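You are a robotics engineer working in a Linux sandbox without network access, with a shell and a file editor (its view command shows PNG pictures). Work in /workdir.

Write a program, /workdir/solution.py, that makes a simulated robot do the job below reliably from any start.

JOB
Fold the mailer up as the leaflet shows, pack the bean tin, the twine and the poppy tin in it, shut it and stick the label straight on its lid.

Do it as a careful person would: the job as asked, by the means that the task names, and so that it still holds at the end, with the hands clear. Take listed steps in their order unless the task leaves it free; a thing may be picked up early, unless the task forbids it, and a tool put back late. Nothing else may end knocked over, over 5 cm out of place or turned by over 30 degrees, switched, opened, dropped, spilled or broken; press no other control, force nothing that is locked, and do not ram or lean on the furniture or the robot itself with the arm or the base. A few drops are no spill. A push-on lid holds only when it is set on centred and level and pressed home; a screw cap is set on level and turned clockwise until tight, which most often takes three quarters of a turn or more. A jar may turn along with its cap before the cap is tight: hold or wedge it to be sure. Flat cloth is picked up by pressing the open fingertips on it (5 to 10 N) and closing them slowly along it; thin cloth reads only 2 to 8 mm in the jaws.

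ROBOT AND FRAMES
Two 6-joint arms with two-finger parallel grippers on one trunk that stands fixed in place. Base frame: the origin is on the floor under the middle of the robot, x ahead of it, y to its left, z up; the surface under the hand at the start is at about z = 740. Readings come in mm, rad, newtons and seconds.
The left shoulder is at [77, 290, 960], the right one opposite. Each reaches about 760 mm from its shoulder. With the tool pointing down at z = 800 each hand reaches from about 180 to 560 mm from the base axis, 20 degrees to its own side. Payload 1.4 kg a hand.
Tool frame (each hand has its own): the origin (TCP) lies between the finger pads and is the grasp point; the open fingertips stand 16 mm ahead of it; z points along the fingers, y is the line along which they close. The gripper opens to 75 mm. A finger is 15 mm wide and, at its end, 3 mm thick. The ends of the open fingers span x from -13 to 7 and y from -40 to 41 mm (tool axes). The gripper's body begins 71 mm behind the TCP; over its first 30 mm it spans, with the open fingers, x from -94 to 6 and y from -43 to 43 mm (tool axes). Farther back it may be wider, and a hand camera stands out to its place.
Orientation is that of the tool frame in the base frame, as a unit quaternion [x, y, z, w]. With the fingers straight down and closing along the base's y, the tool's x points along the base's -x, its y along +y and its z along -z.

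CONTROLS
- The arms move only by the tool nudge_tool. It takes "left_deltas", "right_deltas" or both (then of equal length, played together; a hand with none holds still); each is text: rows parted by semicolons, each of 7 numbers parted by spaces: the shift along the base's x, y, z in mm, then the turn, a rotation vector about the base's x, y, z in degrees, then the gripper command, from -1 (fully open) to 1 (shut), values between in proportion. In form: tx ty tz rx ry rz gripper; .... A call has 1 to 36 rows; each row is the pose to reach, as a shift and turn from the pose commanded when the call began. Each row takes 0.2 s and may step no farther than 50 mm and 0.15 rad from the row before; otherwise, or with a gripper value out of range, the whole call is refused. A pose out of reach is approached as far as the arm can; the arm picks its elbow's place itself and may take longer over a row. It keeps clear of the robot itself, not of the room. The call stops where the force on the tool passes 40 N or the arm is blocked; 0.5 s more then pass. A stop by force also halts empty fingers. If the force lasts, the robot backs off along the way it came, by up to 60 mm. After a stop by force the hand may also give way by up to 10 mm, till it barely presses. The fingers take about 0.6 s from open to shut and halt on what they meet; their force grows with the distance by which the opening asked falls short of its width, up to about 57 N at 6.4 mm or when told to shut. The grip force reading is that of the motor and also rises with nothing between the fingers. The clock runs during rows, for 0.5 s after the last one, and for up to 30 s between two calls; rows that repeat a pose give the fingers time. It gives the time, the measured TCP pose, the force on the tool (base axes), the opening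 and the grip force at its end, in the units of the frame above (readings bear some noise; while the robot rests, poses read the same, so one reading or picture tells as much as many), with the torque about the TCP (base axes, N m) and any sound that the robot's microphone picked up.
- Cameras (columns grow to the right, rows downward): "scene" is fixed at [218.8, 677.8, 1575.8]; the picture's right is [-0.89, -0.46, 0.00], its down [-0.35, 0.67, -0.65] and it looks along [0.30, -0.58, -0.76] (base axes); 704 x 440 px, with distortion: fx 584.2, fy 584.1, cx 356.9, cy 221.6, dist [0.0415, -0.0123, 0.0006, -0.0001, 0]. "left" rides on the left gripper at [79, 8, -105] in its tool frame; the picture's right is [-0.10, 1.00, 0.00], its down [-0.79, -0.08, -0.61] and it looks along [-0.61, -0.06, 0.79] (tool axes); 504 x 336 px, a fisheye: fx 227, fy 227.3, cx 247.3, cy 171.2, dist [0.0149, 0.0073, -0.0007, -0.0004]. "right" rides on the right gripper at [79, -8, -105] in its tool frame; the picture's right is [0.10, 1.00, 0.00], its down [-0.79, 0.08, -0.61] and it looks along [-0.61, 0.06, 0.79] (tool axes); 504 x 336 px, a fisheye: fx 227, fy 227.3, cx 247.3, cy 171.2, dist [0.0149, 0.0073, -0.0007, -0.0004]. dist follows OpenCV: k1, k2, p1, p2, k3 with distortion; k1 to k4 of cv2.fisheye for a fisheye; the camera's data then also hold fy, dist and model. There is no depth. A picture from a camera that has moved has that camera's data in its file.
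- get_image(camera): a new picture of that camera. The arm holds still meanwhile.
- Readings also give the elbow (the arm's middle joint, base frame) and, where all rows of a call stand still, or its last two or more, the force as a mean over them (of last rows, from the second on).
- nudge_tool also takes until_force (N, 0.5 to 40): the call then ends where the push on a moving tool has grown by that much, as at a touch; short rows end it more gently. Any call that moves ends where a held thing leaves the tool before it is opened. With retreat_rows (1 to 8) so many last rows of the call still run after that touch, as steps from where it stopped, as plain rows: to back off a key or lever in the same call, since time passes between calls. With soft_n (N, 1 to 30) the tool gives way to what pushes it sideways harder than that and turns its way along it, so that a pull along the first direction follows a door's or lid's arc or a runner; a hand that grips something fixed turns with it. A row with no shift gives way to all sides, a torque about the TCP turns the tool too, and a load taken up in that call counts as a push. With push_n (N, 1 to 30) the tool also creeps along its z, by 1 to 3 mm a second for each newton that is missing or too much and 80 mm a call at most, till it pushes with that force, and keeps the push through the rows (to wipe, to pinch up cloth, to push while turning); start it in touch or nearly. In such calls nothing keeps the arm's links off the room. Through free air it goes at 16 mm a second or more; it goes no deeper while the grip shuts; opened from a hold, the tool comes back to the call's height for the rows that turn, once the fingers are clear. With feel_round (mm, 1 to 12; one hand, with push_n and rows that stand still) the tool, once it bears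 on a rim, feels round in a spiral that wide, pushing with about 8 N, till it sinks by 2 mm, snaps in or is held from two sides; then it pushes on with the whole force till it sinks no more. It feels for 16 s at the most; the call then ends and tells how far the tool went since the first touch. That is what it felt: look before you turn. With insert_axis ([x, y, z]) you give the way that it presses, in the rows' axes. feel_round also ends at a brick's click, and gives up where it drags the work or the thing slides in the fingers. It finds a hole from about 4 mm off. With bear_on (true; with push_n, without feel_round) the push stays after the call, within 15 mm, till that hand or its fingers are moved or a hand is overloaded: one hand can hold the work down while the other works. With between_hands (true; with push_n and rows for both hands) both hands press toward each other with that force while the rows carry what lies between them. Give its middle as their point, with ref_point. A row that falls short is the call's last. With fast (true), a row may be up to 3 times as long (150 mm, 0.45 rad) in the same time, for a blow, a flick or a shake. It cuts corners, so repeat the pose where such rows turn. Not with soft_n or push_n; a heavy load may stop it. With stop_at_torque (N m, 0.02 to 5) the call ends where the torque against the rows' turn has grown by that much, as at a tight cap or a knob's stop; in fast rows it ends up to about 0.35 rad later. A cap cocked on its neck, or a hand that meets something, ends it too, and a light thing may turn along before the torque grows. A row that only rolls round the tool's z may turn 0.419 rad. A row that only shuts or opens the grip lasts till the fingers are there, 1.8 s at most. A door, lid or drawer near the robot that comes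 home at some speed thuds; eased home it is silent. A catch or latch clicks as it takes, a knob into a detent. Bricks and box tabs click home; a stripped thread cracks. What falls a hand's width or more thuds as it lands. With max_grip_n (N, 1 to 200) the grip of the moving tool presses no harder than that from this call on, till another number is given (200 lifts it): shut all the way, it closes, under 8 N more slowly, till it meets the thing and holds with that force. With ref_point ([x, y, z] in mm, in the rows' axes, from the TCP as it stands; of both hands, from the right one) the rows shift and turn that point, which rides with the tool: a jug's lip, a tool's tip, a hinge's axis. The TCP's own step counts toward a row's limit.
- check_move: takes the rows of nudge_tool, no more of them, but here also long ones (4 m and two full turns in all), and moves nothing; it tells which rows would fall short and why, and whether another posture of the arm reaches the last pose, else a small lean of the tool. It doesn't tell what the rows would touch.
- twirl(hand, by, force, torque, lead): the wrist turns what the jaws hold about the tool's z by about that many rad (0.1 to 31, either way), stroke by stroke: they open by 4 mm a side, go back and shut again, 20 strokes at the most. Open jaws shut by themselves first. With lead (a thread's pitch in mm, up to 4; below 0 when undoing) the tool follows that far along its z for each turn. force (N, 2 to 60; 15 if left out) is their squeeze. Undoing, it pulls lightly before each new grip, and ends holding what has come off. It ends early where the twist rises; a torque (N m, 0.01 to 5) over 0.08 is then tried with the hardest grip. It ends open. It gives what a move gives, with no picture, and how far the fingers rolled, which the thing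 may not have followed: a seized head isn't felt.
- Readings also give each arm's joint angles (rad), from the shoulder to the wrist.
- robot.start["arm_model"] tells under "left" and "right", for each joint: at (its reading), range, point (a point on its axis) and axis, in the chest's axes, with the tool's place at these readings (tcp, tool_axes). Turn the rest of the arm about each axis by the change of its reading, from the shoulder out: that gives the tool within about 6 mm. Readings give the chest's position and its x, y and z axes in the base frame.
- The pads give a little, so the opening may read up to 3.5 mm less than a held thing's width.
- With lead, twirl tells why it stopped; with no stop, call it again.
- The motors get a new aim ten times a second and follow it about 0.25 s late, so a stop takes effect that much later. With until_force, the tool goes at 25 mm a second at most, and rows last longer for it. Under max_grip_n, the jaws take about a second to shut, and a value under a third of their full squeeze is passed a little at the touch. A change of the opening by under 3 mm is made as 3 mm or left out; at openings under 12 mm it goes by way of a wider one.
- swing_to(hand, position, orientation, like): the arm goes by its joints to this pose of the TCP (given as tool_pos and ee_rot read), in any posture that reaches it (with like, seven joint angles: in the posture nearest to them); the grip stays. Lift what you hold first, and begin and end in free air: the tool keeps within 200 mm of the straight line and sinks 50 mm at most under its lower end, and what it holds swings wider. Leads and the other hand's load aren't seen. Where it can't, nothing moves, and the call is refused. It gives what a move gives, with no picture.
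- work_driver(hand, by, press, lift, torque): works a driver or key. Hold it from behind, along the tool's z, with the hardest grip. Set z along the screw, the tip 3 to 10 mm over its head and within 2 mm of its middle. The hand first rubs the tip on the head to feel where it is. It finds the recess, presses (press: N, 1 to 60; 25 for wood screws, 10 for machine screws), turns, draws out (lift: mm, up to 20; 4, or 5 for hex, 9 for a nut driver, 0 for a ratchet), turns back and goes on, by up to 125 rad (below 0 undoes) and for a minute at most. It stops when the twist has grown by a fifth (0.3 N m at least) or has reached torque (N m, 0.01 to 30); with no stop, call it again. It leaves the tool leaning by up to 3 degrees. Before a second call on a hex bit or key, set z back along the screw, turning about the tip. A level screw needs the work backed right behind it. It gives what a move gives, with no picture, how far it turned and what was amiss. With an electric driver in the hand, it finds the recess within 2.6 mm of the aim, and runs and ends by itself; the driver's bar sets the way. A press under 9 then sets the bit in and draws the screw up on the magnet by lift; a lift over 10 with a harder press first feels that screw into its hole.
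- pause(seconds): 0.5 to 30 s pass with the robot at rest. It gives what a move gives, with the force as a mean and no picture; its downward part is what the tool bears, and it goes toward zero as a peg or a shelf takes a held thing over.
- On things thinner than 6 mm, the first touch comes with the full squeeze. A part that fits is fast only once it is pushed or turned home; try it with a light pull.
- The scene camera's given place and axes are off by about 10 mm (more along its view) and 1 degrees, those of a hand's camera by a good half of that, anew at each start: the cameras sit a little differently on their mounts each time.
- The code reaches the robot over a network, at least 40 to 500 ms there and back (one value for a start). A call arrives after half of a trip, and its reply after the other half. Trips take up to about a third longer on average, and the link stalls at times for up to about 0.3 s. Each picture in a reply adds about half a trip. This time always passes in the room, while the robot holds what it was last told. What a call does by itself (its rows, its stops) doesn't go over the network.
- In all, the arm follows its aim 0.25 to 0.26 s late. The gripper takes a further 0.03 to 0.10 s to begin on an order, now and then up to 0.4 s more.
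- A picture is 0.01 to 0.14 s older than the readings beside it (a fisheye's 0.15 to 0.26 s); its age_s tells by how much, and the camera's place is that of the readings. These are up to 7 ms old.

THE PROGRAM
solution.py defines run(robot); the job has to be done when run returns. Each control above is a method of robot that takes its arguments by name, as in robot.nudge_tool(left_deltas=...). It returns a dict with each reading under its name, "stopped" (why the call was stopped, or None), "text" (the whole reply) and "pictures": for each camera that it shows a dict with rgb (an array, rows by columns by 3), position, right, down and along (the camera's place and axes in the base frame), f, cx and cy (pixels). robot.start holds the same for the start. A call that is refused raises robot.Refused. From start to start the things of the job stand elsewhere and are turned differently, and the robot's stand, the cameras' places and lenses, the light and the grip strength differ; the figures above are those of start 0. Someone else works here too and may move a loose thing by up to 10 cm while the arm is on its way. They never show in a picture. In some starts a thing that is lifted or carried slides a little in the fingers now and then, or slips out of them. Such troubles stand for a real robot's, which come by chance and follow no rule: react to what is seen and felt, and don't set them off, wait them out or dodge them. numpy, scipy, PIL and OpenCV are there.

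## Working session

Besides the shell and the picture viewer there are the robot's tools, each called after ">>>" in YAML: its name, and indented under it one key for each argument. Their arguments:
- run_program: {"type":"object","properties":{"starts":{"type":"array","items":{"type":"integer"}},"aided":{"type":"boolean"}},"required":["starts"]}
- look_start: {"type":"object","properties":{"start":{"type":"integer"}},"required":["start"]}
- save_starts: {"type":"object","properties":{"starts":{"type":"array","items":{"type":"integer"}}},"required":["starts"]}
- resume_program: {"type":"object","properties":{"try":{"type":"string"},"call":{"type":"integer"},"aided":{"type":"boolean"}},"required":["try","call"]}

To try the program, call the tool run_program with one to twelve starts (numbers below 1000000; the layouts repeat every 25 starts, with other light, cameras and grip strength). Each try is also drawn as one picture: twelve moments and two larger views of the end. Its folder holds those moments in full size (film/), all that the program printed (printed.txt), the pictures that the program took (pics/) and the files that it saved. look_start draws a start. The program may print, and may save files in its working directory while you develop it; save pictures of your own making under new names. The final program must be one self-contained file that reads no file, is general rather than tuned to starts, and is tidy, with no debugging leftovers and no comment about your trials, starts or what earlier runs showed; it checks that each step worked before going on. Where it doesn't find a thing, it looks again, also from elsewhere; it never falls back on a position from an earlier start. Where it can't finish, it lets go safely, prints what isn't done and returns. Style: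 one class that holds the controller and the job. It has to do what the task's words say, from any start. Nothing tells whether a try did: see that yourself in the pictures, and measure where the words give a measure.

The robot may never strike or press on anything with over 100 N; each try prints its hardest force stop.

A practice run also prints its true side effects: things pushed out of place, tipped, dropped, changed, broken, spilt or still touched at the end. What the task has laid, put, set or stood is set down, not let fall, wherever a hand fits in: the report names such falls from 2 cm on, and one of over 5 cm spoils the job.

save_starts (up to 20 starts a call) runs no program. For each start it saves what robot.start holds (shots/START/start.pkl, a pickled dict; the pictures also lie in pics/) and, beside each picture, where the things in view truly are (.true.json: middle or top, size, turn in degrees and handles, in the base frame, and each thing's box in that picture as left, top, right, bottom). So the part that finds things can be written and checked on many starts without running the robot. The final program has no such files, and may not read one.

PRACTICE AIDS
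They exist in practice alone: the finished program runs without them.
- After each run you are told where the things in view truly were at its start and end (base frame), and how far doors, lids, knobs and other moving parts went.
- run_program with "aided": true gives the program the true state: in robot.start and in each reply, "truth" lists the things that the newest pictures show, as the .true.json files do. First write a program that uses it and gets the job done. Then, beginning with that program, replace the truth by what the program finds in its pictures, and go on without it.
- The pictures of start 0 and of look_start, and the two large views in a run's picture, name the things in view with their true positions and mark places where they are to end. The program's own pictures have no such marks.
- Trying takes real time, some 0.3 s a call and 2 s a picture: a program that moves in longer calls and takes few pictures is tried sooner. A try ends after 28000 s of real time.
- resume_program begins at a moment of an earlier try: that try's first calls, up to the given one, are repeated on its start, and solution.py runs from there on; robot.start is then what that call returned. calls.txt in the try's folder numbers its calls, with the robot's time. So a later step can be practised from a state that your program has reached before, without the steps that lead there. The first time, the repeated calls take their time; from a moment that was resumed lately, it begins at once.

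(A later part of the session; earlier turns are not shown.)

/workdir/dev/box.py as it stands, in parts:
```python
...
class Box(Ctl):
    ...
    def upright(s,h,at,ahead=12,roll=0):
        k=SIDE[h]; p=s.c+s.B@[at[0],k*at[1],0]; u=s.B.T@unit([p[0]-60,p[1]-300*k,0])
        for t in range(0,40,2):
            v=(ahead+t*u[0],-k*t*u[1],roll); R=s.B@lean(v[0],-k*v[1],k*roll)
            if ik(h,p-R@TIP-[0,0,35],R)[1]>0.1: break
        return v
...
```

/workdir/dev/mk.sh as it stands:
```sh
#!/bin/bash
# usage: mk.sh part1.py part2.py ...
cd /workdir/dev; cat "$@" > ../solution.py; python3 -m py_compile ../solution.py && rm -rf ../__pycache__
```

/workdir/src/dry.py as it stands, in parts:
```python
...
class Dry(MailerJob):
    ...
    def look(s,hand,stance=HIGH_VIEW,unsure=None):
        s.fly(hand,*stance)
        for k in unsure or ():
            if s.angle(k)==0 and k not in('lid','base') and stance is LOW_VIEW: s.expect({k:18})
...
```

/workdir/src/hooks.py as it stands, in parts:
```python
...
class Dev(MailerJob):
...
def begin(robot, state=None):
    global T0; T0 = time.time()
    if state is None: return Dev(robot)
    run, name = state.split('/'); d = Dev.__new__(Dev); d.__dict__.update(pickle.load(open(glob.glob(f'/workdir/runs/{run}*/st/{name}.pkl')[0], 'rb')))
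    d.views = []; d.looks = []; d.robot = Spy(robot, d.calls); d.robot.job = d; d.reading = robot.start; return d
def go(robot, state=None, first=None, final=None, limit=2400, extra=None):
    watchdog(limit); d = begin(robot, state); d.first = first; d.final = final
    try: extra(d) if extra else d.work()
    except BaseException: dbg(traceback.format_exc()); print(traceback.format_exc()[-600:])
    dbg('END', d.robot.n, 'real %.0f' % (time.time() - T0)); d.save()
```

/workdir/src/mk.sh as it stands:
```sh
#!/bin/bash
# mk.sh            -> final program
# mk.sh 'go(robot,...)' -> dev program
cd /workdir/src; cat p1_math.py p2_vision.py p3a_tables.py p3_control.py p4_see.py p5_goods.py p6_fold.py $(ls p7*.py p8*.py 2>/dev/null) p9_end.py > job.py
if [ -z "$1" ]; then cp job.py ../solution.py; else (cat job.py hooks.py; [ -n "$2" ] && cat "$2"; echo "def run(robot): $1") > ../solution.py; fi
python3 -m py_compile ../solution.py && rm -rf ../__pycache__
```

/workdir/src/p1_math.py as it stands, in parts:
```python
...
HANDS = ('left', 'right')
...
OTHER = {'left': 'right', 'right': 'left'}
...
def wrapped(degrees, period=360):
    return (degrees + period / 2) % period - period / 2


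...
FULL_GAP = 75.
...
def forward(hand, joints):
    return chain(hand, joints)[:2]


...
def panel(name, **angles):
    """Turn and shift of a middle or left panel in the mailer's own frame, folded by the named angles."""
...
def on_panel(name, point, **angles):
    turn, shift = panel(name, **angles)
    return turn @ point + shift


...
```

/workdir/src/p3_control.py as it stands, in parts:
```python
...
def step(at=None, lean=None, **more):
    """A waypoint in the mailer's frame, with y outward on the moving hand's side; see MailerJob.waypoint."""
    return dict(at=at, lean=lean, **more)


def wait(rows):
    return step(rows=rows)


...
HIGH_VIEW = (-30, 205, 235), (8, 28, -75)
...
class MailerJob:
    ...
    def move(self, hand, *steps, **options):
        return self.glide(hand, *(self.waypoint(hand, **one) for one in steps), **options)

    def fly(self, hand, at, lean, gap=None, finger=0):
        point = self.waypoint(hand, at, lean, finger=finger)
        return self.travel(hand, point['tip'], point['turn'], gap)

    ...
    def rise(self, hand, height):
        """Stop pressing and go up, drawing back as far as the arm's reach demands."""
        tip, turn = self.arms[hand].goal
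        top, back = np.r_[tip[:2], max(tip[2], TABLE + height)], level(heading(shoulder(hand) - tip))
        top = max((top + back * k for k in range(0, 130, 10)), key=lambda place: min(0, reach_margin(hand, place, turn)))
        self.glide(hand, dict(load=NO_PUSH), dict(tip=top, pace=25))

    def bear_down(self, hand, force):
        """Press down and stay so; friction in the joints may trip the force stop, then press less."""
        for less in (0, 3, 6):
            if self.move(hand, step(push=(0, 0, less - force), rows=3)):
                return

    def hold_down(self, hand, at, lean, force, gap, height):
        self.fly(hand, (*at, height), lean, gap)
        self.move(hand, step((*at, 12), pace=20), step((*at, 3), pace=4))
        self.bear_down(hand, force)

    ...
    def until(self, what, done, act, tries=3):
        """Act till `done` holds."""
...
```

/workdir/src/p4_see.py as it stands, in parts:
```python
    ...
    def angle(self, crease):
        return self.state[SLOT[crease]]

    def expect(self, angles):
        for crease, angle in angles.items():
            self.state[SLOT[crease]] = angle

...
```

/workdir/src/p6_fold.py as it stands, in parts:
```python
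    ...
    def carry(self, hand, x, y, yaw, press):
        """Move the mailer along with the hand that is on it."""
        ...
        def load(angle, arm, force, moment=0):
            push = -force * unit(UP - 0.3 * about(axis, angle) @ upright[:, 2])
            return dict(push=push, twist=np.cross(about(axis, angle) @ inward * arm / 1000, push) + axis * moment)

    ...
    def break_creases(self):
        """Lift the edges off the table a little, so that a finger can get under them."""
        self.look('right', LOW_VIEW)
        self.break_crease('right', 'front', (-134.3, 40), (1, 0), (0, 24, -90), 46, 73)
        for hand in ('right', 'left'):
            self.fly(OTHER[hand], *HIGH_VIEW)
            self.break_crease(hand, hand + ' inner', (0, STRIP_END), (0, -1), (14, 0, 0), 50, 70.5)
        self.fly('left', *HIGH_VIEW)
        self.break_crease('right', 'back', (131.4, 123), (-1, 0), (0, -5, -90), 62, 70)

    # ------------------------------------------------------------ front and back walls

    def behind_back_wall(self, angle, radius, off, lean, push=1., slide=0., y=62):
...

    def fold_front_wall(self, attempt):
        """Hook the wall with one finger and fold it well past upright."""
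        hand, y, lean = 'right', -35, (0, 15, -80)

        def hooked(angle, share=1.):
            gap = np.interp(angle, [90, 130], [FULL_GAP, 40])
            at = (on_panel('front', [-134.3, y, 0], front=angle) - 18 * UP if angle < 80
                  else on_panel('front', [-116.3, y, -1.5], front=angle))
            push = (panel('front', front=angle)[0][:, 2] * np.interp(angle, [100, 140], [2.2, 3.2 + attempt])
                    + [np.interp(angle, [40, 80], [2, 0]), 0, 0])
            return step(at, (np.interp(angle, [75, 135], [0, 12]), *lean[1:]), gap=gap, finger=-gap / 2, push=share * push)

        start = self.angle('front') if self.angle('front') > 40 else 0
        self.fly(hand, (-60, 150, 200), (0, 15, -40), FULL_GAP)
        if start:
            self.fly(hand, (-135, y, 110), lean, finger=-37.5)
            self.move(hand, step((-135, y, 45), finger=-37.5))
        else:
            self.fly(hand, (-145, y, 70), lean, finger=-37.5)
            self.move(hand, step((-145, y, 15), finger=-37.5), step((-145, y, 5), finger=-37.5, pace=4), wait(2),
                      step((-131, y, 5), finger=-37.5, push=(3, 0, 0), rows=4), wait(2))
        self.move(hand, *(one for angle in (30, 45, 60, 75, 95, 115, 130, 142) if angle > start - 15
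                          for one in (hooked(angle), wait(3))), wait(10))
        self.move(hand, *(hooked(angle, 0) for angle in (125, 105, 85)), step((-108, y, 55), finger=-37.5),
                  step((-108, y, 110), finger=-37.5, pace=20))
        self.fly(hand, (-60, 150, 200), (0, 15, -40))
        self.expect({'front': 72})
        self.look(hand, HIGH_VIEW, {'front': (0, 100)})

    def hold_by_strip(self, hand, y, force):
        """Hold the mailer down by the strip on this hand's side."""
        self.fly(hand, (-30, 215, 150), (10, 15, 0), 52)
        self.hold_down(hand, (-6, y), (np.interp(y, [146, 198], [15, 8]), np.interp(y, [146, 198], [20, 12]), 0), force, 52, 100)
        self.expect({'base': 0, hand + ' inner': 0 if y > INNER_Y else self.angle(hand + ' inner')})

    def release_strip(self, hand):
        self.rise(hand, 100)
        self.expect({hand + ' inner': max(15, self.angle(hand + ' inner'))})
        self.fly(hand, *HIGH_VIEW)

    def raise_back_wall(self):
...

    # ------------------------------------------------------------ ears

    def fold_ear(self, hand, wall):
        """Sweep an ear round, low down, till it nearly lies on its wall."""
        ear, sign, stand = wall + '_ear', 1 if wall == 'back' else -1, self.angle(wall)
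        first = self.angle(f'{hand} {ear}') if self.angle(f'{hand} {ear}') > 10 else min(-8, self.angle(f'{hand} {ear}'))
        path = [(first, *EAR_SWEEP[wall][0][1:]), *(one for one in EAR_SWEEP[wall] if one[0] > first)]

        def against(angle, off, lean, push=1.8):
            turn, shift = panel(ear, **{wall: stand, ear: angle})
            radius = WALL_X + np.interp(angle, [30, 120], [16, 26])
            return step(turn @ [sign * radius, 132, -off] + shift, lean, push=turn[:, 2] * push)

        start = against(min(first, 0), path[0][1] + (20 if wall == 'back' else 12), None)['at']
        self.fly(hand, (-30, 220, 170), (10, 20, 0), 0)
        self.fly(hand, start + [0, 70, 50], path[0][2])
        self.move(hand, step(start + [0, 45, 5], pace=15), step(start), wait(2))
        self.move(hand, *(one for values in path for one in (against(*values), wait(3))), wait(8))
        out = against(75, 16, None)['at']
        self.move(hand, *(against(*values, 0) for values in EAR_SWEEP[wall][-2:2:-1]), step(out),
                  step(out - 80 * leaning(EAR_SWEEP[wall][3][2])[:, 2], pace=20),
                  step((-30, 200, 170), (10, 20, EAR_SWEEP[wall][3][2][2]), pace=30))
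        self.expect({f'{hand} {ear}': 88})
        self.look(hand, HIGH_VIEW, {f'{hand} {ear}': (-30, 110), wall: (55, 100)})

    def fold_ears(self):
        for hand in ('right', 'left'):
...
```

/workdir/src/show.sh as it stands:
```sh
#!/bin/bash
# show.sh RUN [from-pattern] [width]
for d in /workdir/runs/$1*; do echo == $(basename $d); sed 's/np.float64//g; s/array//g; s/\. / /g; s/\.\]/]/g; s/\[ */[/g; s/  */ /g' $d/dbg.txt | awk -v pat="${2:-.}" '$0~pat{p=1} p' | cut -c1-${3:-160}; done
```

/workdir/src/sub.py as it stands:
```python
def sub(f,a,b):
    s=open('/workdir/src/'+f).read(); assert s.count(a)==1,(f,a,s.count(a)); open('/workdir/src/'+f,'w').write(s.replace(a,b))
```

```bash
cd /workdir; src/show.sh 074 "MARK.*break_creases" 170; cat src/hooks.py | head -90
```

```text
== 074_start2
MARK break_creases call 259 real 378
262 hold_down l [-16 199 7] err [-10 1 4] op 52 Linner=6 Ltop=-5
263 bear_down l [-17 201 5] err [-11 3 2] op 52 
267 LOOK r 322 0.84 back=18 | off: y+2 | 
270 fold_back_wall r [-42 63 189] err [-2 1 -1] op 0 lid=8 back=117
271 fold_back_wall r [4 62 35] err [0 -0 25] op 0 Rbe=-29 back=150 lid=2 Lbe=-29
272 fold_back_wall r [2 58 32] err [-2 -4 22] op 0 Rbe=-49 back=155 lid=-5 Lbe=-49
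273 fold_back_wall r [124 170 261] err [4 0 1] op 0 Lbe=-24 back=88
277 LOOK r 194 0.83 back=89 lid=-3 | off: Ltop+6 | 
MARK raise_back_wall call 277 real 429
278 rise l [1 205 102] err [8 7 3] op 52 Linner=13 Ltop=-1 lid=0
279 release_strip l [-29 205 240] err [1 -0 5] op 52 Rbe=-24
288 rise r [25 53 97] err [5 -4 -2] op 0 back=83 x=376 y=5 yaw=1
292 LOOK r 518 0.96 | off: | 
295 hold_down l [-14 200 7] err [-8 2 4] op 52 Linner=4 Ltop=-4
296 bear_down l [-15 200 5] err [-9 2 2] op 52 
300 LOOK r 221 0.80 | off: | 
303 fold_front_wall r [-98 -29 8] err [-4 -0 4] op 75 front=15
305 fold_front_wall r [-13 -28 34] err [-13 3 -4] op 40 front=92 x=412 y=13 yaw=9
306 fold_front_wall r [-69 -31 109] err [2 -2 -1] op 75 Linner=6 Louter=-3 front=50
311 LOOK r 373 0.86 front=51 | off: y-2 | 
313 fold_front_wall r [-105 -31 106] err [-7 -2 -3] op 75 
316 fold_front_wall r [-1 -33 41] err [-2 -2 3] op 41 Linner=4 front=138 Louter=0 Lfe=-5 Rfe=-5 x=414
317 fold_front_wall r [-67 -32 108] err [4 -3 -1] op 75 front=78 Lfe=-1 Rfe=-1
322 LOOK r 386 0.80 front=79 | off: Ltop+7 x-2 | 
MARK raise_front_wall call 322 real 527
323 rise l [-2 198 103] err [10 2 5] op 52 Linner=12 Ltop=-2
327 hold_down l [-14 149 11] err [-8 3 8] op 52 Ltop=1
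328 bear_down l [-17 151 5] err [-11 5 2] op 52 
332 LOOK r 406 0.76 | off: front+3 | 
337 fold_ear r [-51 60 26] err [-6 -3 -3] op 0 Rfe=157 front=66
338 fold_ear r [-25 195 173] err [5 -5 3] op 0 
342 LOOK r 480 0.80 Rfe=110 front=68 | off: x-5 y-2 | 
344 withdraw l [-16 149 11] err [-8 2 8] op 52 
345 rise l [-1 146 206] err [8 -1 8] op 52 Rfe=88
END 347 real 582
== 074_start5
MARK break_creases call 282 real 496
285 hold_down l [-9 200 6] err [-3 2 3] op 52 Linner=6 Ltop=-5 back=21 x=406 tilt=0
290 LOOK r 377 0.84 back=21 | off: | 
293 fold_back_wall r [-43 62 191] err [-2 -0 1] op 0 lid=8 back=116
294 fold_back_wall r [10 63 36] err [6 1 26] op 0 Rbe=-24 back=148 lid=2 Lbe=-24
295 fold_back_wall r [7 63 31] err [3 1 21] op 0 Rbe=-43 back=153 Lbe=-43
296 fold_back_wall r [123 173 261] err [3 3 1] op 0 Lbe=-25 back=89
300 LOOK r 240 0.77 back=88 lid=2 | off: y+2 | 
MARK raise_back_wall call 300 real 557
303 fold_front_wall r [-93 -28 6] err [1 0 3] op 74 front=15 Linner=4
305 fold_front_wall r [-17 -10 26] err [-17 21 -12] op 40 front=26 back=84 x=499 y=-5 yaw=21
306 fold_front_wall r [-68 -31 112] err [3 -3 3] op 75 front=24
311 LOOK r 490 0.80 front=25 | off: lid+9 x-2 | 
314 fold_front_wall r [-92 -30 7] err [2 -1 3] op 75 front=18
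316 fold_front_wall r [-10 -27 31] err [-10 4 -7] op 41 front=91 x=532 y=15 yaw=29
317 fold_front_wall r [-68 -28 109] err [3 1 -1] op 75 Louter=-2 front=51
322 LOOK r 448 0.79 front=51 | off: Rwing-16 x-2 | 
323 withdraw l [-27 199 5] err [10 4 2] op 52 
324 rise l [-27 193 201] err [10 -2 2] op 52 Linner=12 Ltop=-1 Louter=0 x=530
325 withdraw r [-40 224 259] err [5 1 -6] op 75 
END 326 real 656


# ================================================================ DEV ONLY
import pickle, glob, os, time, threading, _thread, traceback
np.set_printoptions(precision=1, suppress=True, linewidth=200)
def dbg(*a):
    with open('dbg.txt', 'a') as f: print(*a, file=f)
def watchdog(sec):
    def stop():
        _thread.interrupt_main(); time.sleep(30); os._exit(1)
    t = threading.Timer(sec, stop); t.daemon = True; t.start()
TRUE = {'front wall': 'front', 'back wall': 'back', 'lid': 'lid', 'tuck flap': 'tuck'}
for _h in HANDS:
    TRUE.update({f'{_h} {a}': f'{_h} {b}' for a, b in (('front ear', 'front_ear'), ('back ear', 'back_ear'), ('lid wing', 'wing'), ('outer wall', 'outer'), ('wall top', 'top'), ('inner wall', 'inner'))})
def short(k): return k.replace('left ', 'L').replace('right ', 'R').replace('front_ear', 'fe').replace('back_ear', 'be')
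class Spy:
    def __init__(s, robot, n): s.robot = robot; s.n = n; s.Refused = robot.Refused; s.start = robot.start; s.job = None; s.pics = 0
    def __getattr__(s, k):
        f = getattr(s.robot, k)
        def g(**kw):
            s.n += 1; r = f(**kw); s.job.note(r); s.pics += k == 'get_image'
            ex = [l for l in r['text'].split('\n') if not l.startswith(('time', 'left_', 'right_', 'chest', 'left joints', 'right joints', 'stops so', 'picture', 'truth'))]
            if k != 'get_image' and (ex or r['stopped']): dbg('   >>', s.n, str(ex)[:260])
            return r
        return g
class Dev(MailerJob):
    verbose = True; detail = (); quiet = ('prise', 'slide', 'pick', 'clear_away', 'hover'); correct = True
    def __init__(s, robot):
        s.truth = {}; s.fresh = {}; s.said = {}; s.gauge = None; s.views = []; s.looks = []; s.note(robot.start)
        super().__init__(Spy(robot, 0)); s.robot.job = s
    def __getstate__(s): return {k: v for k, v in s.__dict__.items() if k not in ('robot', 'views', 'looks', 'reading')}
    def keep(s, name=None):
        s.calls = s.robot.n; os.makedirs('st', exist_ok=True); pickle.dump(s.__getstate__(), open(f'st/{name or s.calls}.pkl', 'wb'))
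    def mark(s, name): s.keep(name); dbg('MARK', name, 'call', s.robot.n, 'real %.0f' % (time.time() - T0))
    def note(s, r):
        T = {t['name']: t for t in r.get('truth', [])}; s.truth.update(T); s.fresh = {TRUE[k[7:]]: t['now'] for k, t in T.items() if k[7:] in TRUE}
        m = T.get('mailer')
        if m:
            B = yawed(m['yaw'] + 90)
            for w, kids in (('back', ('lid', 'left back ear', 'right back ear')), ('front', ('left front ear', 'right front ear'))):
                for k in kids:
                    t = T.get('mailer ' + k)
                    if t and w not in s.fresh and m['tilt'] < 3:
                        if k == 'lid': v = B.T @ (np.array(t['pivot']) - m['centre']) - [61.3, 0, 0]
                        else: v = B.T @ t['axis']; v = v * np.sign(v[2] + 1e-6) * [1 if w == 'back' else -1, 1, 1]
                        if v[2] > 0.1: s.fresh[w] = np.degrees(np.arctan2(v[2], v[0]))
            s.fresh.update(x=m['centre'][0], y=m['centre'][1], yaw=wrapped(m['yaw'] + 90), tilt=m['tilt'])
            if s.gauge is not None:
                p = s.mine(m['centre']); s.fresh.update(x=p[0], y=p[1], yaw=s.fresh['yaw'] + s.gauge[2])
    def mine(s, p): return yawed(s.gauge[2]) @ (np.array(p, float) - s.gauge[0]) + s.gauge[1] if s.gauge is not None else np.array(p, float)
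    def changes(s):
        a = {k: round(v) for k, v in s.fresh.items() if abs(v - s.said.get(k, 0)) > 1.6}; s.said.update(a)
        return ' '.join('%s=%d' % (short(k), v) for k, v in a.items())
    def play(s, hand, plan, **o):
        ok = super().play(hand, plan, **o); s.keep(); tag = [f.name for f in traceback.extract_stack() if f.name not in ('play', 'glide', 'move', 'sweep', 'travel', 'fly', '<lambda>', '<genexpr>', 'insist', 'play2')][-1]
        if s.verbose and tag not in ('calibrate_hand', 'go_aside') + s.quiet:
            c = s.changes(); axes = s.site(hand)[1]; e = axes.T @ (s.pose(hand)[0] - s.arms[hand].goal[0])
            if c or tag in s.detail or not (tag in ('look', 'rise') or np.linalg.norm(e) < 7):
                dbg(s.robot.n, tag, hand[0], np.round(s.where(hand)), 'err', np.round(e), 'op %.0f' % s.opening(hand), *(['tilt %.1f gf %.0f' % (np.degrees(np.arcsin(s.pose(hand)[1][2, 1])), s.reading[hand + '_grip_force'])] if tag == 'prise' else []), c)
        if s.fresh.get('tilt', 0) > 50: raise RuntimeError('tipped')
        return ok
    def see(s, camera):
        v = super().see(camera); v.index = s.robot.pics - 1
        s.views.append(dict({k: getattr(v, k) for k in ('camera', 'lens', 'eye', 'axes', 'doubt', 'arms', 'given', 'index')}, cast=s.casts[camera], call=s.robot.n, fresh=dict(s.fresh), state=s.state.copy(),
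                            things={k: (s.mine(t['centre']), t['yaw'] + (s.gauge[2] if s.gauge else 0), t['tilt']) for k, t in s.truth.items() if k in (*GOODS, 'label')}))
        s.keep(); return v
    def learn(s, view):
        ok = super().learn(view)
        if not ok: dbg('  learn failed', s.robot.n, view.camera)
        return ok
    def calibrate(s, counts):
        v = super().calibrate(counts); m = s.truth.get('mailer')
        dbg('calibrated', {c: '%.1f' % np.mean([np.sum(s.misfit(k, s.calibration) ** 2) / 6 for k in s.sights if k.camera == c] or [0]) for c in UNKNOWNS}, s.state[[0, 1, 5]], m and (m['centre'], m['yaw'] + 90))
        for h in HANDS: dbg('   ', h, 'lag', s.arms[h].lag * 1e3, 'bias', s.arms[h].bias * 1e3, 'foot', s.errors(h)[30:33], 'cam', s.errors(h)[6:9])
        if m:
            a = np.array(s.truth['mailer left inner wall']['pivot']) - s.truth['mailer right inner wall']['pivot'] if all(f'mailer {h} inner wall' in s.truth for h in HANDS) else level(m['yaw'] + 180)
            yaw = heading(a) - 90; yaw = yaw if abs(wrapped(yaw - m['yaw'] - 90)) < 0.7 else m['yaw'] + 90
            s.gauge = np.r_[m['centre'][:2], 0], np.r_[s.state[:2], 0], wrapped(s.state[5] - yaw)
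        return v
    def survey_table(s, view): super().survey_table(view); dbg(s.table)
    def spot(s, view, name):
        f = super().spot(view, name); t = s.truth.get(name)
        dbg(s.robot.n, 'spot', name, view.camera, f and (f.place[:2], round(f.yaw), round(f.miss, 1)), 'err', f and t and ((f.place - s.mine(t['centre']))[:2], round(wrapped(f.yaw - t['yaw'] - (90 if name == 'label' else 0), 180)))); return f
    def estimate(s, views, unsure):
        fit = super().estimate(views, unsure); s.last = Record(found=fit.found, share=fit.share, spread=fit.spread)
        s.looks.append(dict(views=[v.index for v in views], unsure=unsure, prior=s.state.copy(), fit=fit.state.copy(), fresh=dict(s.fresh))); return fit
    def look(s, hand, stance=HIGH_VIEW, unsure=None):
        try: super().look(hand, stance, unsure)
        except RuntimeError as e:
            dbg('LOOK FAILED', e)
```

```bash
cd /workdir/src
cat dry.py; python3 - <<'E'
from sub import sub
sub('hooks.py', """    run, name = state.split('/'); d = Dev.__new__(Dev); d.__dict__.update(pickle.load(open(glob.glob(f'/workdir/runs/{run}*/st/{name}.pkl')[0], 'rb')))
""", """    D = [pickle.load(open(glob.glob('/workdir/runs/%s*/st/%s.pkl' % tuple(one.split('/')))[0], 'rb')) for one in state.split('|')]
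    d = Dev.__new__(Dev); d.__dict__.update(min(D, key=lambda k: sum(min(np.linalg.norm(k['arms'][h].sent[0] - robot.start[h + '_tool_pos']), np.linalg.norm(forward(h, k['arms'][h].joints)[0] - robot.start[h + '_tool_pos'])) for h in HANDS)))
""")
s=open('p6_fold.py').read()
a=s.index("    def fold_front_wall(self"); b=s.index("    # ------------------------------------------------------------ ears")
s=s[:a]+'''    def fold_front_wall(self, attempt):
        """Hook the wall with one finger and fold it well past upright."""
        hand, y, lean = 'right', -30, (12, 20, -82)

        def hooked(angle, share=1.):
            gap = np.interp(angle, [90, 130], [FULL_GAP, 40])
            at = (on_panel('front', [-134.3, y, 0], front=angle) + [4, 0, -17] if angle < 80
                  else on_panel('front', [-116.3, y, -1.5], front=angle))
            push = (panel('front', front=angle)[0][:, 2] * np.interp(angle, [100, 140], [2.2, 3.2 + attempt])
                    + [np.interp(angle, [40, 80], [1.5, 0]), 0, 0])
            return step(at, gap=gap, finger=-gap / 2, push=share * push)

        start = self.angle('front') if self.angle('front') > 40 else 0
        self.fly(hand, (-60, 150, 200), (0, 15, -40), FULL_GAP)
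        if start:
            self.fly(hand, (-135, y, 110), lean, finger=-37.5)
            self.move(hand, step((-135, y, 45), finger=-37.5))
        else:
            self.fly(hand, (-145, y, 70), lean, finger=-37.5)
            self.move(hand, step((-145, y, 15), finger=-37.5), step((-145, y, 5), finger=-37.5, pace=4), wait(2),
                      step((-128, y, 5), finger=-37.5, push=(2.5, 0, 0), rows=4), wait(2))
        self.move(hand, *(one for angle in (30, 45, 60, 75, 95, 115, 130, 142) if angle > start - 15
                          for one in (hooked(angle), wait(3))), wait(10))
        self.move(hand, *(hooked(angle, 0) for angle in (125, 105, 85)), step((-108, y, 55), finger=-37.5),
                  step((-108, y, 110), finger=-37.5, pace=20))
        self.fly(hand, (-60, 150, 200), (0, 15, -40))
        self.expect({'front': 72})
        self.look(hand, HIGH_VIEW, {'front': (0, 100)})
        self.settle('left')

    def hold_by_strip(self, hand):
        """Hold the mailer down by the end of a side strip, where the lid passes clear of the hand."""
        self.fly(hand, (-30, 215, 150), (10, 15, 0), 52)
        self.hold_down(hand, (-6, 198), (8, 12, 0), 18, 52, 100)
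        self.expect({'base': 0, hand + ' inner': 0})

    def hold_between_ears(self, hand):
        """Hold the mailer so that it cannot turn; closing the jaws on the card brings both fingertips to bear."""
        self.fly(hand, (-20, 215, 170), (0, 20, -80), FULL_GAP)
        self.hold_down(hand, (-2, 165), (0, 26, -90), 18, FULL_GAP, 100)
        self.move(hand, step(gap=57, rows=4), max_grip_n=200)
        self.look(OTHER[hand])
        self.settle(hand)

    def settle(self, holder):
        """Slide the mailer back to where both arms reach all round it, if it has strayed."""
        x = np.clip(self.work_x, 378, 388)

        def there():
            return abs(self.angle('x') - x) < 14 and abs(self.angle('y') - self.work_y) < 25 and abs(wrapped(self.angle('yaw'))) < 5

        def act(_):
            self.carry(holder, x, self.work_y, 0, 8)
            self.bear_down(holder, 18)
            self.look(OTHER[holder])

        self.until('the mailer cannot be slid back into place', there, act, 4)

    def release_strip(self, hand):
        self.rise(hand, 100)
        self.expect({hand + ' inner': max(15, self.angle(hand + ' inner'))})
        self.fly(hand, *HIGH_VIEW)

    def raise_back_wall(self):
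        self.hold_by_strip('left')
        self.look('right', HIGH_VIEW, {'back': (0, 40)})
        self.until('the back wall does not stand', lambda: self.angle('back') > 81, self.fold_back_wall)

    def raise_front_wall(self):
        self.rise('left', 100)
        self.expect({'left inner': 15})
        self.hold_between_ears('left')
        self.until('the front wall does not stand', lambda: self.angle('front') > 62, self.fold_front_wall)

'''+s[b:]
open('p6_fold.py','w').write(s)
sub('p6_fold.py', """        for hand in ('right', 'left'):
            self.release_strip('left')
            self.hold_by_strip(OTHER[hand], 146, 16)
            self.look(hand)
            for wall in ('front', 'back'):
                self.until(f'the {hand} {wall} ear is not in', lambda: self.angle(f'{hand} {wall}_ear') > 70,
                           lambda _: self.fold_ear(hand, wall))
""", """        for hand in ('right', 'left'):
            if hand == 'left':
                self.release_strip('left')
                self.hold_between_ears('right')
            for wall in ('front', 'back'):
                self.until(f'the {hand} {wall} ear is not in', lambda: self.angle(f'{hand} {wall}_ear') > 70,
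                           lambda _: self.fold_ear(hand, wall))
""")
sub('p6_fold.py', """        self.look(hand, HIGH_VIEW, {f'{hand} {ear}': (-30, 110), wall: (55, 100)})
""", """        self.look(hand, HIGH_VIEW, {f'{hand} {ear}': (-30, 110), wall: (55, 100)})
        self.settle(OTHER[hand])
""")
E
./mk.sh; python3 dry.py 2>&1 | tail -30; cat p4_see.py | sed -n 1,125p
```

```text
exec(open('/workdir/src/off.py').read())
import traceback
class DryRobot:
    Refused=ValueError
    def __init__(s,start): s.start=dict(start); s.r=dict(start,text='',stopped=None); s.n=0; s.rows=0
    def set(s,h,p,R): s.r=dict(s.r); s.r[h+'_tool_pos']=p; s.r[h+'_ee_rot']=Rotation.from_matrix(R).as_quat(); return s.r
    def nudge_tool(s,**k):
        h='left' if 'left_deltas' in k else 'right'; rows=k[h+'_deltas'].split(';'); v=np.array(rows[-1].split(),float); s.n+=1; s.rows+=len(rows)
        s.r[h+'_opening']=48 if v[6]>0.99 else (1-v[6])*37.5; s.r[h+'_grip_force']=12; s.r['text']='click click'
        a=s.job.arms[h]; return s.set(h,*forward(h,a.joints))
    def swing_to(s,hand,position,orientation,like): return s.set(hand,np.array(position),Rotation.from_quat(orientation).as_matrix())
class Dry(MailerJob):
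    def __init__(s,x,y,yaw=0):
        super().__init__(DryRobot(pickle.load(open('/workdir/shots/1/start.pkl','rb')))); s.robot.job=s; s.state=flat_state(x,y,yaw); s.bad={}
        s.table=Record(near=210,right=-404,far=720); s.work_x,s.work_y,s.feeder_side=x,y,300
    def flag(s,kind,v):
        tag=[f.name for f in traceback.extract_stack() if f.name not in('flag','solve','play','glide','move','sweep','travel','fly','<lambda>','<genexpr>','insist')][-1]
        s.bad[tag,kind]=max(v,s.bad.get((tag,kind),0))
    def solve(s,hand,tip,turn,motion):
        m=reach_margin(hand,tip,turn)
        if m<0.06:
            t=within_reach(hand,tip,turn); d=np.degrees(np.linalg.norm(rotvec(t@turn.T))); j=inverse(hand,tip-turn@TIP,turn)[0]; k=np.minimum(j-JOINT_LOW,JOINT_HIGH-j)
            s.flag(hand[0]+(' tilt' if d else ' j%d'%(k.argmin()+1) if k.min()<=m+1e-6 else ' span'),d or -m*100)
        p=tip-turn@TIP; t=(clear_of_trunk(p,turn)[0]-p)[0]
        if t>0: s.flag(hand[0]+' trunk',t)
        return inverse(hand,p,turn)[0] if m<-0.25 and not d else super().solve(hand,tip,turn,motion)
    def look(s,hand,stance=HIGH_VIEW,unsure=None):
        s.fly(hand,*stance)
        for k in unsure or ():
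            if s.angle(k)==0 and k not in('lid','base') and stance is LOW_VIEW: s.expect({k:18})
    def find(s,name): pass
    def pick(s,name,p): s.travel('right',[480,-330,780],leaning((p[0],0,0)),0)
def dry(x,y,yaw=0,label=(456,367,2),skip=1):
    d=Dry(x,y,yaw); d.things={n:Record(place=np.array([480,-330,740.]),yaw=0) for n in GOODS}; d.things['label']=Record(place=np.array([*label[:2],740.]),yaw=label[2])
    if skip>1: d.expect({k:90 for k in PARTS[1:]})
    for n,f in d.stages()[skip:]: f()
    print((x,y,yaw) if skip==1 else (label,d.plan_label_grip()),d.robot.n,d.robot.rows,'; '.join('%s %s %.0f'%(*k,v) for k,v in d.bad.items()))
if __name__=='__main__':
    for a in((360,-40),(380,0),(380,-60,3),(400,-30,3)): dry(*a)
    for L in [(602,398,-27),(456,309,31),(385,418,-32),(370,376,35),(303,336,-33),(300,300,0),(300,460,35),(300,460,-35),(300,300,35),(600,460,-36),(330,330,-10)]: dry(390,-30,0,L,11)
(360, -40, 0) 281 2939 fold_tuck l tilt 5; fold_tuck l span 0; swing_lid_shut l tilt 3; swing_lid_shut l span 0
(380, 0, 0) 278 2935 prise r tilt 1; prise r j4 0; fold_tuck l tilt 5; fold_tuck l span 0; swing_lid_shut l tilt 3; swing_lid_shut l span 0
(380, -60, 3) 278 2931 fold_tuck l tilt 5; fold_tuck l span 0; swing_lid_shut l tilt 3; swing_lid_shut l span 0
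(400, -30, 3) 278 2933 prise r tilt 3; prise r span 0; prise r j4 0; reach_behind_lid r span 0; reach_behind_lid r tilt 1; fold_back_wall r span 0; fold_tuck l tilt 5; fold_tuck l span 0; swing_lid_shut l tilt 3; swing_lid_shut l span 0
((602, 398, -27), (1, 90, 62)) 31 464 
((456, 309, 31), (1, -90, 62)) 31 458 
((385, 418, -32), (1, 90, 62)) 31 463 
((370, 376, 35), (-1, -90, 62)) 31 462 
((303, 336, -33), (1, 90, 54)) 31 462 peel_label l trunk 1
((300, 300, 0), (-1, -90, 38)) 31 462 peel_label l trunk 21; peel_label l j3 0
((300, 460, 35), (-1, -90, 38)) 31 463 
((300, 460, -35), (1, 90, 62)) 31 466 peel_label l trunk 17
((300, 300, 35), (-1, -90, 54)) 31 456 peel_label l trunk 1
((600, 460, -36), (-1, 90, 62)) 31 469 
((330, 330, -10), (1, 90, 46)) 31 464 
    # ------------------------------------------------------------ seeing

    def arm_spheres(self, hand):
        """Balls (x, y, z, radius) that cover an arm."""
        place, turn, points, _ = chain(hand, self.read_joints(hand)[0])
        links = np.vstack([np.linspace(points[k], points[k + 1], 6) for k in (1, 2, 3)])
        half = self.opening(hand) / 2
        parts = np.array([(-44, 0, -140, 45), (-44, 0, -85, 62), (-20, 0, -35, 28 + half / 2), (0, half, 0, 16),
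                          (0, -half, 0, 16), (85, 0, -113, 30), (35, 0, -116, 20)])
        return np.vstack([np.c_[links, np.full(len(links), 55)], np.c_[place + parts[:, :3] @ turn.T, parts[:, 3]]])

    def camera_pose(self, sight, calibration):
        values = calibration[UNKNOWNS[sight.camera]]
        if sight.camera == 'scene':
            return sight.given[0] + values[:3], rotation(values[3:]) @ sight.given[1]
        return hand_camera(sight.camera, values, *true_pose(sight.camera, values, *sight.given))

    def see(self, camera):
        """A new picture with its colour layers and the camera's pose."""
        picture = self.robot.get_image(camera=camera)['pictures'][camera]
        if self.casts.get(camera) is None:
            self.casts[camera] = colour_cast(picture['rgb'])
        view = Record(camera=camera, lens={key: picture[key] for key in ('model', 'dist', 'f', 'fy', 'cx', 'cy')},
                      **colour_layers(picture['rgb'], 0 if self.casts[camera] is None else self.casts[camera]))
        blind = np.pad(np.zeros(np.subtract(view.green.shape, 2), bool), 1, constant_values=True)
        if camera == 'scene':
            left, _, right = np.linalg.svd(np.column_stack([picture[key] for key in ('right', 'down', 'along')]))
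            view.given, view.doubt = (np.array(picture['position'], float), left @ right), (1, 0.001)
        else:
            view.given = self.read_joints(camera)
            view.doubt = (4, 0.012) if self.arms[camera].load.any() else (1, 0.003)
            dark = cv2.connectedComponents(np.uint8((view.bright < 105) & ~view.green & ~view.wood))[1]
            own = np.unique(dark[-8, [20, dark.shape[1] // 2, -20]])
            blind |= np.isin(dark, own[own > 0])
        view.usable = np.float32(cv2.dilate(np.uint8(blind), np.ones((9, 9), np.uint8)) == 0)
        view.arms = np.vstack([self.arm_spheres(hand) for hand in HANDS if hand != camera])
        view.eye, view.axes = self.camera_pose(view, self.calibration)
        return view

    def angle(self, crease):
        return self.state[SLOT[crease]]

    def expect(self, angles):
        for crease, angle in angles.items():
            self.state[SLOT[crease]] = angle

    def estimate(self, views, unsure):
        """Fit the mailer to pictures; `unsure` gives the range of the creases that may have changed much."""
        state = self.state.copy()
        spread = np.r_[12, 12, 0.7, 0.6, 0.6, 4, 0.3, np.full(len(PARTS) - 1, 4.)]
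        for crease in unsure:
            spread[SLOT[crease]] = 10
        for reaches in ((12, 7), (7, 4, 3)):
            for crease, (low, high) in unsure.items():
                trials = np.tile(state, (int((high - low) / 4) + 2, 1))
                trials[1:, SLOT[crease]] = np.linspace(low, high, len(trials) - 1)
                if crease == 'base':
                    trials[:, SLOT['back']] = np.maximum(trials[:, SLOT['back']], trials[:, SLOT['base']])
                state = best_state(views, trials)
            fit = fit_edges(views, state, spread, reaches)
            state = fit.state
        return fit

    def look(self, hand, stance=HIGH_VIEW, unsure=None):
        """Find the mailer's place and folds anew, if need be from elsewhere and all over the table."""
        unsure = unsure or {}
        for where in (stance, FRONT_VIEW, HIGH_VIEW):
            self.fly(hand, *where)
            views = [self.see(camera) for camera in (hand, OTHER[hand], 'scene')]
            fit, known = self.estimate(views, unsure), self.state
            for view in (views[0], views[2]):
                if fit.share < 0.55:
                    self.state = search_table(view, known, range(-60, 61, 5))
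                    fit = max(fit, self.estimate(views, unsure), key=lambda one: one.found)
            self.state = known
            if fit.share >= 0.55 and fit.found > 40:
                self.state = fit.state
                return
        raise RuntimeError('the mailer cannot be made out')

    # ------------------------------------------------------------ calibration on the flat mailer

    def misfit(self, sight, calibration):
        """Weighted gap between where the model puts a camera and where its picture of the blank does."""
        x, y, yaw = calibration[sight.blank]
        eye, axes = self.camera_pose(sight, calibration)
        return sight.weight @ np.r_[eye - [x, y, 0] - yawed(yaw) @ sight.eye, rotvec(axes @ (yawed(yaw) @ sight.axes).T)]

    def measure_blank(self, view):
        """The camera's pose as the outline of the flat blank tells it."""
        view.doubt = 20, 0.08
        fit = fit_edges([view], self.state, np.zeros(len(SLOT)), (20, 14, 9, 5, 3, 3))
        if fit.share < 0.7:
            seen = search_table(view, self.state, range(-12, 13, 3))
            turn = yawed(self.state[5] - seen[5])
            view.eye, view.axes = self.state[:3] + turn @ (view.eye - seen[:3]), turn @ view.axes
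            fit = fit_edges([view], self.state, np.zeros(len(SLOT)), (20, 14, 9, 5, 3, 3))
        return fit

    def learn(self, view):
        """Add a picture of the flat blank to the calibration."""
        fit = self.measure_blank(view)
        if fit.share < 0.7 or fit.found < 60:
            return False
        view, back = corrected(view, fit.camera), yawed(-self.state[5])
        cover = fit.camera_cover + np.diag([0.4] * 3 + [0.0015] * 3) ** 2
        sight = Record(camera=view.camera, given=view.given, blank=len(self.guess) - np.array([3, 2, 1]),
                       eye=back @ (view.eye - [*self.state[:2], 0]), axes=back @ view.axes,
                       weight=np.linalg.cholesky(np.linalg.inv(cover)).T)
        sight.columns = np.r_[UNKNOWNS[view.camera], sight.blank]
        nudges = np.diag(self.guess_size)[sight.columns] / 100
        sight.slopes = np.column_stack([self.misfit(sight, self.calibration + nudge) - self.misfit(sight, self.calibration - nudge)
                                        for nudge in nudges]) * 50
        self.sights.append(sight)
        self.adjust()
        return True

    def adjust(self):
        """Robust least squares over all sights for both arms, the scene camera and the blank's places."""
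        for forgiving in (False, True):
            normal, pull = np.eye(len(self.guess)), (self.guess - self.calibration) / self.guess_size
            for sight in self.sights:
                misfit = self.misfit(sight, self.calibration)
                weight = 1 / (1 + misfit @ misfit / 60) if forgiving else 1
                normal[np.ix_(sight.columns, sight.columns)] += weight * sight.slopes.T @ sight.slopes
```

```bash
cd /workdir/src; ./mk.sh "go(robot,'074_start5/raise_back_wall|074_start2/raise_back_wall',first='raise_front_wall',limit=2400)"
```

```text
(no output)
```

>>> resume_program:
  try: "074_start5"
  call: 300
  aided: true

```text
start 5: the program ran to its end; ended at 782 s after 61 calls; force stops 0; side effects: none; picture: runs/075_start5/film.png
truly, at the start (base frame, mm): mailer middle [338.0, 90.0, 741.0], turned -72.0 degrees; bean tin middle [409.0, -267.0, 748.0], turned -84.0 degrees; mailer inside top [342.0, 91.0, 743.0], turned -72.0 degrees; twine middle [505.0, -284.0, 749.0], turned -120.0 degrees; poppy tin middle [306.0, -339.0, 748.0], turned 155.0 degrees; label middle [563.0, 354.0, 815.0], turned -117.0 degrees; mailer right inner wall middle [404.0, -114.0, 741.0], turned to 0.0 degrees (shut 90.0, open 0.0); mailer front wall middle [245.0, 59.0, 741.0], turned to 0.0 degrees (shut 90.0, open 0.0); mailer right wall top middle [392.0, -77.0, 741.0], turned to 0.0 degrees (shut 90.0, open 0.0); mailer left outer wall middle [296.0, 218.0, 741.0], turned to 0.0 degrees (shut 90.0, open 0.0); mailer back wall middle [431.0, 120.0, 741.0], turned to -0.0 degrees (shut 90.0, open 0.0); mailer left front ear middle [208.0, 176.0, 741.0], turned to -0.0 degrees (shut 90.0, open 0.0); mailer right outer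 wall middle [380.0, -39.0, 741.0], turned to 0.0 degrees (shut 90.0, open 0.0); mailer right front ear middle [284.0, -57.0, 741.0], turned to -0.0 degrees (shut 90.0, open 0.0); mailer left back ear middle [392.0, 236.0, 741.0], turned to 0.0 degrees (shut 90.0, open 0.0); mailer left wall top middle [284.0, 256.0, 741.0], turned to 0.0 degrees (shut 90.0, open 0.0)
truly, at the end (base frame, mm): mailer middle [426.0, -20.0, 741.0], turned -74.0 degrees; bean tin middle [575.0, -284.0, 748.0], turned 0.0 degrees; mailer inside top [429.0, -19.0, 743.0], turned -74.0 degrees; twine middle [496.0, -358.0, 749.0], turned -119.0 degrees; poppy tin middle [573.0, -356.0, 748.0], turned -180.0 degrees; label middle [563.0, 354.0, 815.0], turned -117.0 degrees; mailer left lid wing middle [471.0, 112.0, 873.0], turned to -0.0 degrees (shut 90.0, open 0.0); mailer left inner wall middle [367.0, 185.0, 749.0], turned to 12.6 degrees (shut 90.0, open 0.0); mailer left front ear middle [302.0, 72.0, 756.0], turned to -0.1 degrees (shut 90.0, open 0.0); mailer left wall top middle [378.0, 148.0, 742.0], turned to -1.5 degrees (shut 90.0, open 0.0); mailer left outer wall middle [389.0, 110.0, 742.0], turned to 0.1 degrees (shut 90.0, open 0.0); mailer left back ear middle [468.0, 117.0, 775.0], turned to -24.9 degrees (shut 90.0, open 0.0); mailer tuck flap middle [514.0, 5.0, 965.0], turned to 0.5 degrees (shut 90.0, open 0.0); mailer lid middle [503.0, 2.0, 873.0], turned to 0.8 degrees (shut 90.0, open 0.0); mailer right front ear middle [369.0, -164.0, 756.0], turned to 0.3 degrees (shut 90.0, open 0.0); mailer right lid wing middle [534.0, -108.0, 873.0], turned to -0.0 degrees (shut 90.0, open 0.0)
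truly, parts that move: mailer right inner wall turns from 90 (shut) to 0 (open) degrees: 0 at the start, 0 to 51.7 on the way, 22.1 at the end; mailer front wall turns from 90 (shut) to 0 (open) degrees: 0 at the start, 0 to 47.1 on the way, 24.7 at the end; mailer right wall top turns from 90 (shut) to 0 (open) degrees: 0 at the start, -0.7 to 0.8 on the way, -0.1 at the end; mailer left outer wall turns from 90 (shut) to 0 (open) degrees: 0 at the start, -0.9 to 0.6 on the way, 0.1 at the end; mailer back wall turns from 90 (shut) to 0 (open) degrees: -0 at the start, -0 to 153.3 on the way, 81.6 at the end; mailer left front ear turns from 90 (shut) to 0 (open) degrees: -0 at the start, -0.1 to -0 on the way, -0.1 at the end; mailer right outer wall turns from 90 (shut) to 0 (open) degrees: 0 at the start, 0 to 0.4 on the way, 0.4 at the end; mailer right front ear turns from 90 (shut) to 0 (open) degrees: -0 at the start, -0 to 0.3 on the way, 0.3 at the end
Stopped: the mailer cannot be slid back into place. Not done: the front wall, the ears, squaring the walls, the right wall, the left wall, packing, the wings, shutting the lid, the label.
```

```bash
cd /workdir; src/show.sh 075 . 170
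```

```text
== 075_start5
301 rise l [1 196 101] err [7 -0 2] op 52 Linner=13 Ltop=-2
305 bear_down l [-6 166 1] err [-4 1 -2] op 75 Ltop=0
310 LOOK r 236 0.82 | off: | 
311 carry l [-37 168 4] err [-2 5 1] op 57 back=86 x=397 y=-30 yaw=2
316 LOOK r 254 0.69 | off: Rwing-8 lid+13 y+2 | 
317 carry l [-26 163 5] err [2 5 2] op 57 x=393 y=-32
318 bear_down l [-15 169 4] err [1 7 1] op 57 
322 LOOK r 327 0.81 | off: x-2 y+2 | 
327 fold_front_wall r [-3 -19 33] err [-4 8 -5] op 41 front=39 back=82 x=482 y=40 yaw=38
328 fold_front_wall r [-67 -27 120] err [5 -3 4] op 75 front=25
333 LOOK r 414 0.73 front=25 | off: back-7 lid+10 x-2 | 
334 carry l [-59 141 4] err [9 -0 1] op 57 Linner=8 x=425 y=-23 yaw=14
335 bear_down l [-25 164 4] err [14 22 1] op 56 Ltop=-4 Linner=5
339 LOOK r 405 0.88 | off: Ltop-7 x-2 | 
340 carry l [-40 159 5] err [18 3 2] op 57 x=422
341 bear_down l [-33 163 5] err [16 15 2] op 56 
345 LOOK r 520 0.88 | off: | 
346 carry l [-36 160 5] err [18 -6 2] op 57 
347 bear_down l [-35 164 5] err [18 7 2] op 56 
351 LOOK r 414 0.87 | off: x-2 | 
352 carry l [-37 161 6] err [14 -13 3] op 57 
353 bear_down l [-38 168 4] err [15 2 1] op 56 x=420 y=-20 yaw=16
357 LOOK r 414 0.89 | off: Ltop-6 | 
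358 withdraw l [-32 167 8] err [17 -4 5] op 57 Ltop=-2 Linner=11
359 rise l [-38 172 202] err [11 1 4] op 57 y=-18
END 361 real 148
```

```bash
cd /workdir; ls runs/075_start5 runs/075_start5/film runs/075_start5/pics | head -70; sed -n 296,345p runs/075_start5/calls.txt | cut -c1-220
```

```text
runs/075_start5:
calls.txt
dbg.txt
film
film.png
log.pkl
pics
printed.txt
solution.py
st

runs/075_start5/film:
00_0s.png
01_42s.png
02_84s.png
03_125s.png
04_186s.png
05_263s.png
06_334s.png
07_463s.png
08_639s.png
09_706s.png
10_757s.png
11_782s.png

runs/075_start5/pics:
347_scene.json
347_scene.png
355_right.json
355_right.png
356_left.json
356_left.png
357_scene.json
357_scene.png
361_right.json
361_right.png
362_left.json
362_left.png
363_scene.json
363_scene.png
367_right.json
367_right.png
368_left.json
368_left.png
369_scene.json
369_scene.png
378_right.json
378_right.png
379_left.json
379_left.png
380_scene.json
380_scene.png
384_right.json
384_right.png
385_left.json
385_left.png
386_scene.json
386_scene.png
390_right.json
390_right.png
391_left.json
391_left.png
392_scene.json
392_scene.png
396_right.json
396_right.png
397_left.json
397_left.png
398_scene.json
398_scene.png
296 666.9 s nudge_tool
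297 670.5 s nudge_tool
298 670.9 s get_image
299 671.6 s get_image
300 672.4 s get_image
301 675.1 s nudge_tool
302 678.9 s nudge_tool
303 681.0 s nudge_tool
304 683.5 s nudge_tool
305 685.2 s nudge_tool
306 687.0 s nudge_tool
307 688.5 s nudge_tool
308 689.0 s get_image
309 689.7 s get_image
310 690.4 s get_image
311 693.1 s nudge_tool
312 694.7 s nudge_tool
313 696.1 s nudge_tool
314 696.6 s get_image
315 697.3 s get_image
316 698.0 s get_image
317 700.5 s nudge_tool
318 702.1 s nudge_tool
319 703.6 s nudge_tool
320 704.2 s get_image
321 704.9 s get_image
322 705.6 s get_image
323 708.4 s nudge_tool
324 711.2 s nudge_tool
325 715.7 s nudge_tool
326 724.0 s nudge_tool
327 727.8 s nudge_tool
328 731.6 s nudge_tool
329 734.3 s nudge_tool
330 736.8 s nudge_tool
331 737.2 s get_image
332 738.0 s get_image
333 738.7 s get_image
334 743.4 s nudge_tool
335 746.1 s nudge_tool
336 747.5 s nudge_tool
337 748.0 s get_image
338 748.7 s get_image
339 749.4 s get_image
340 752.4 s nudge_tool
341 754.0 s nudge_tool
342 755.4 s nudge_tool
343 755.9 s get_image
344 756.6 s get_image
345 757.2 s get_image
```

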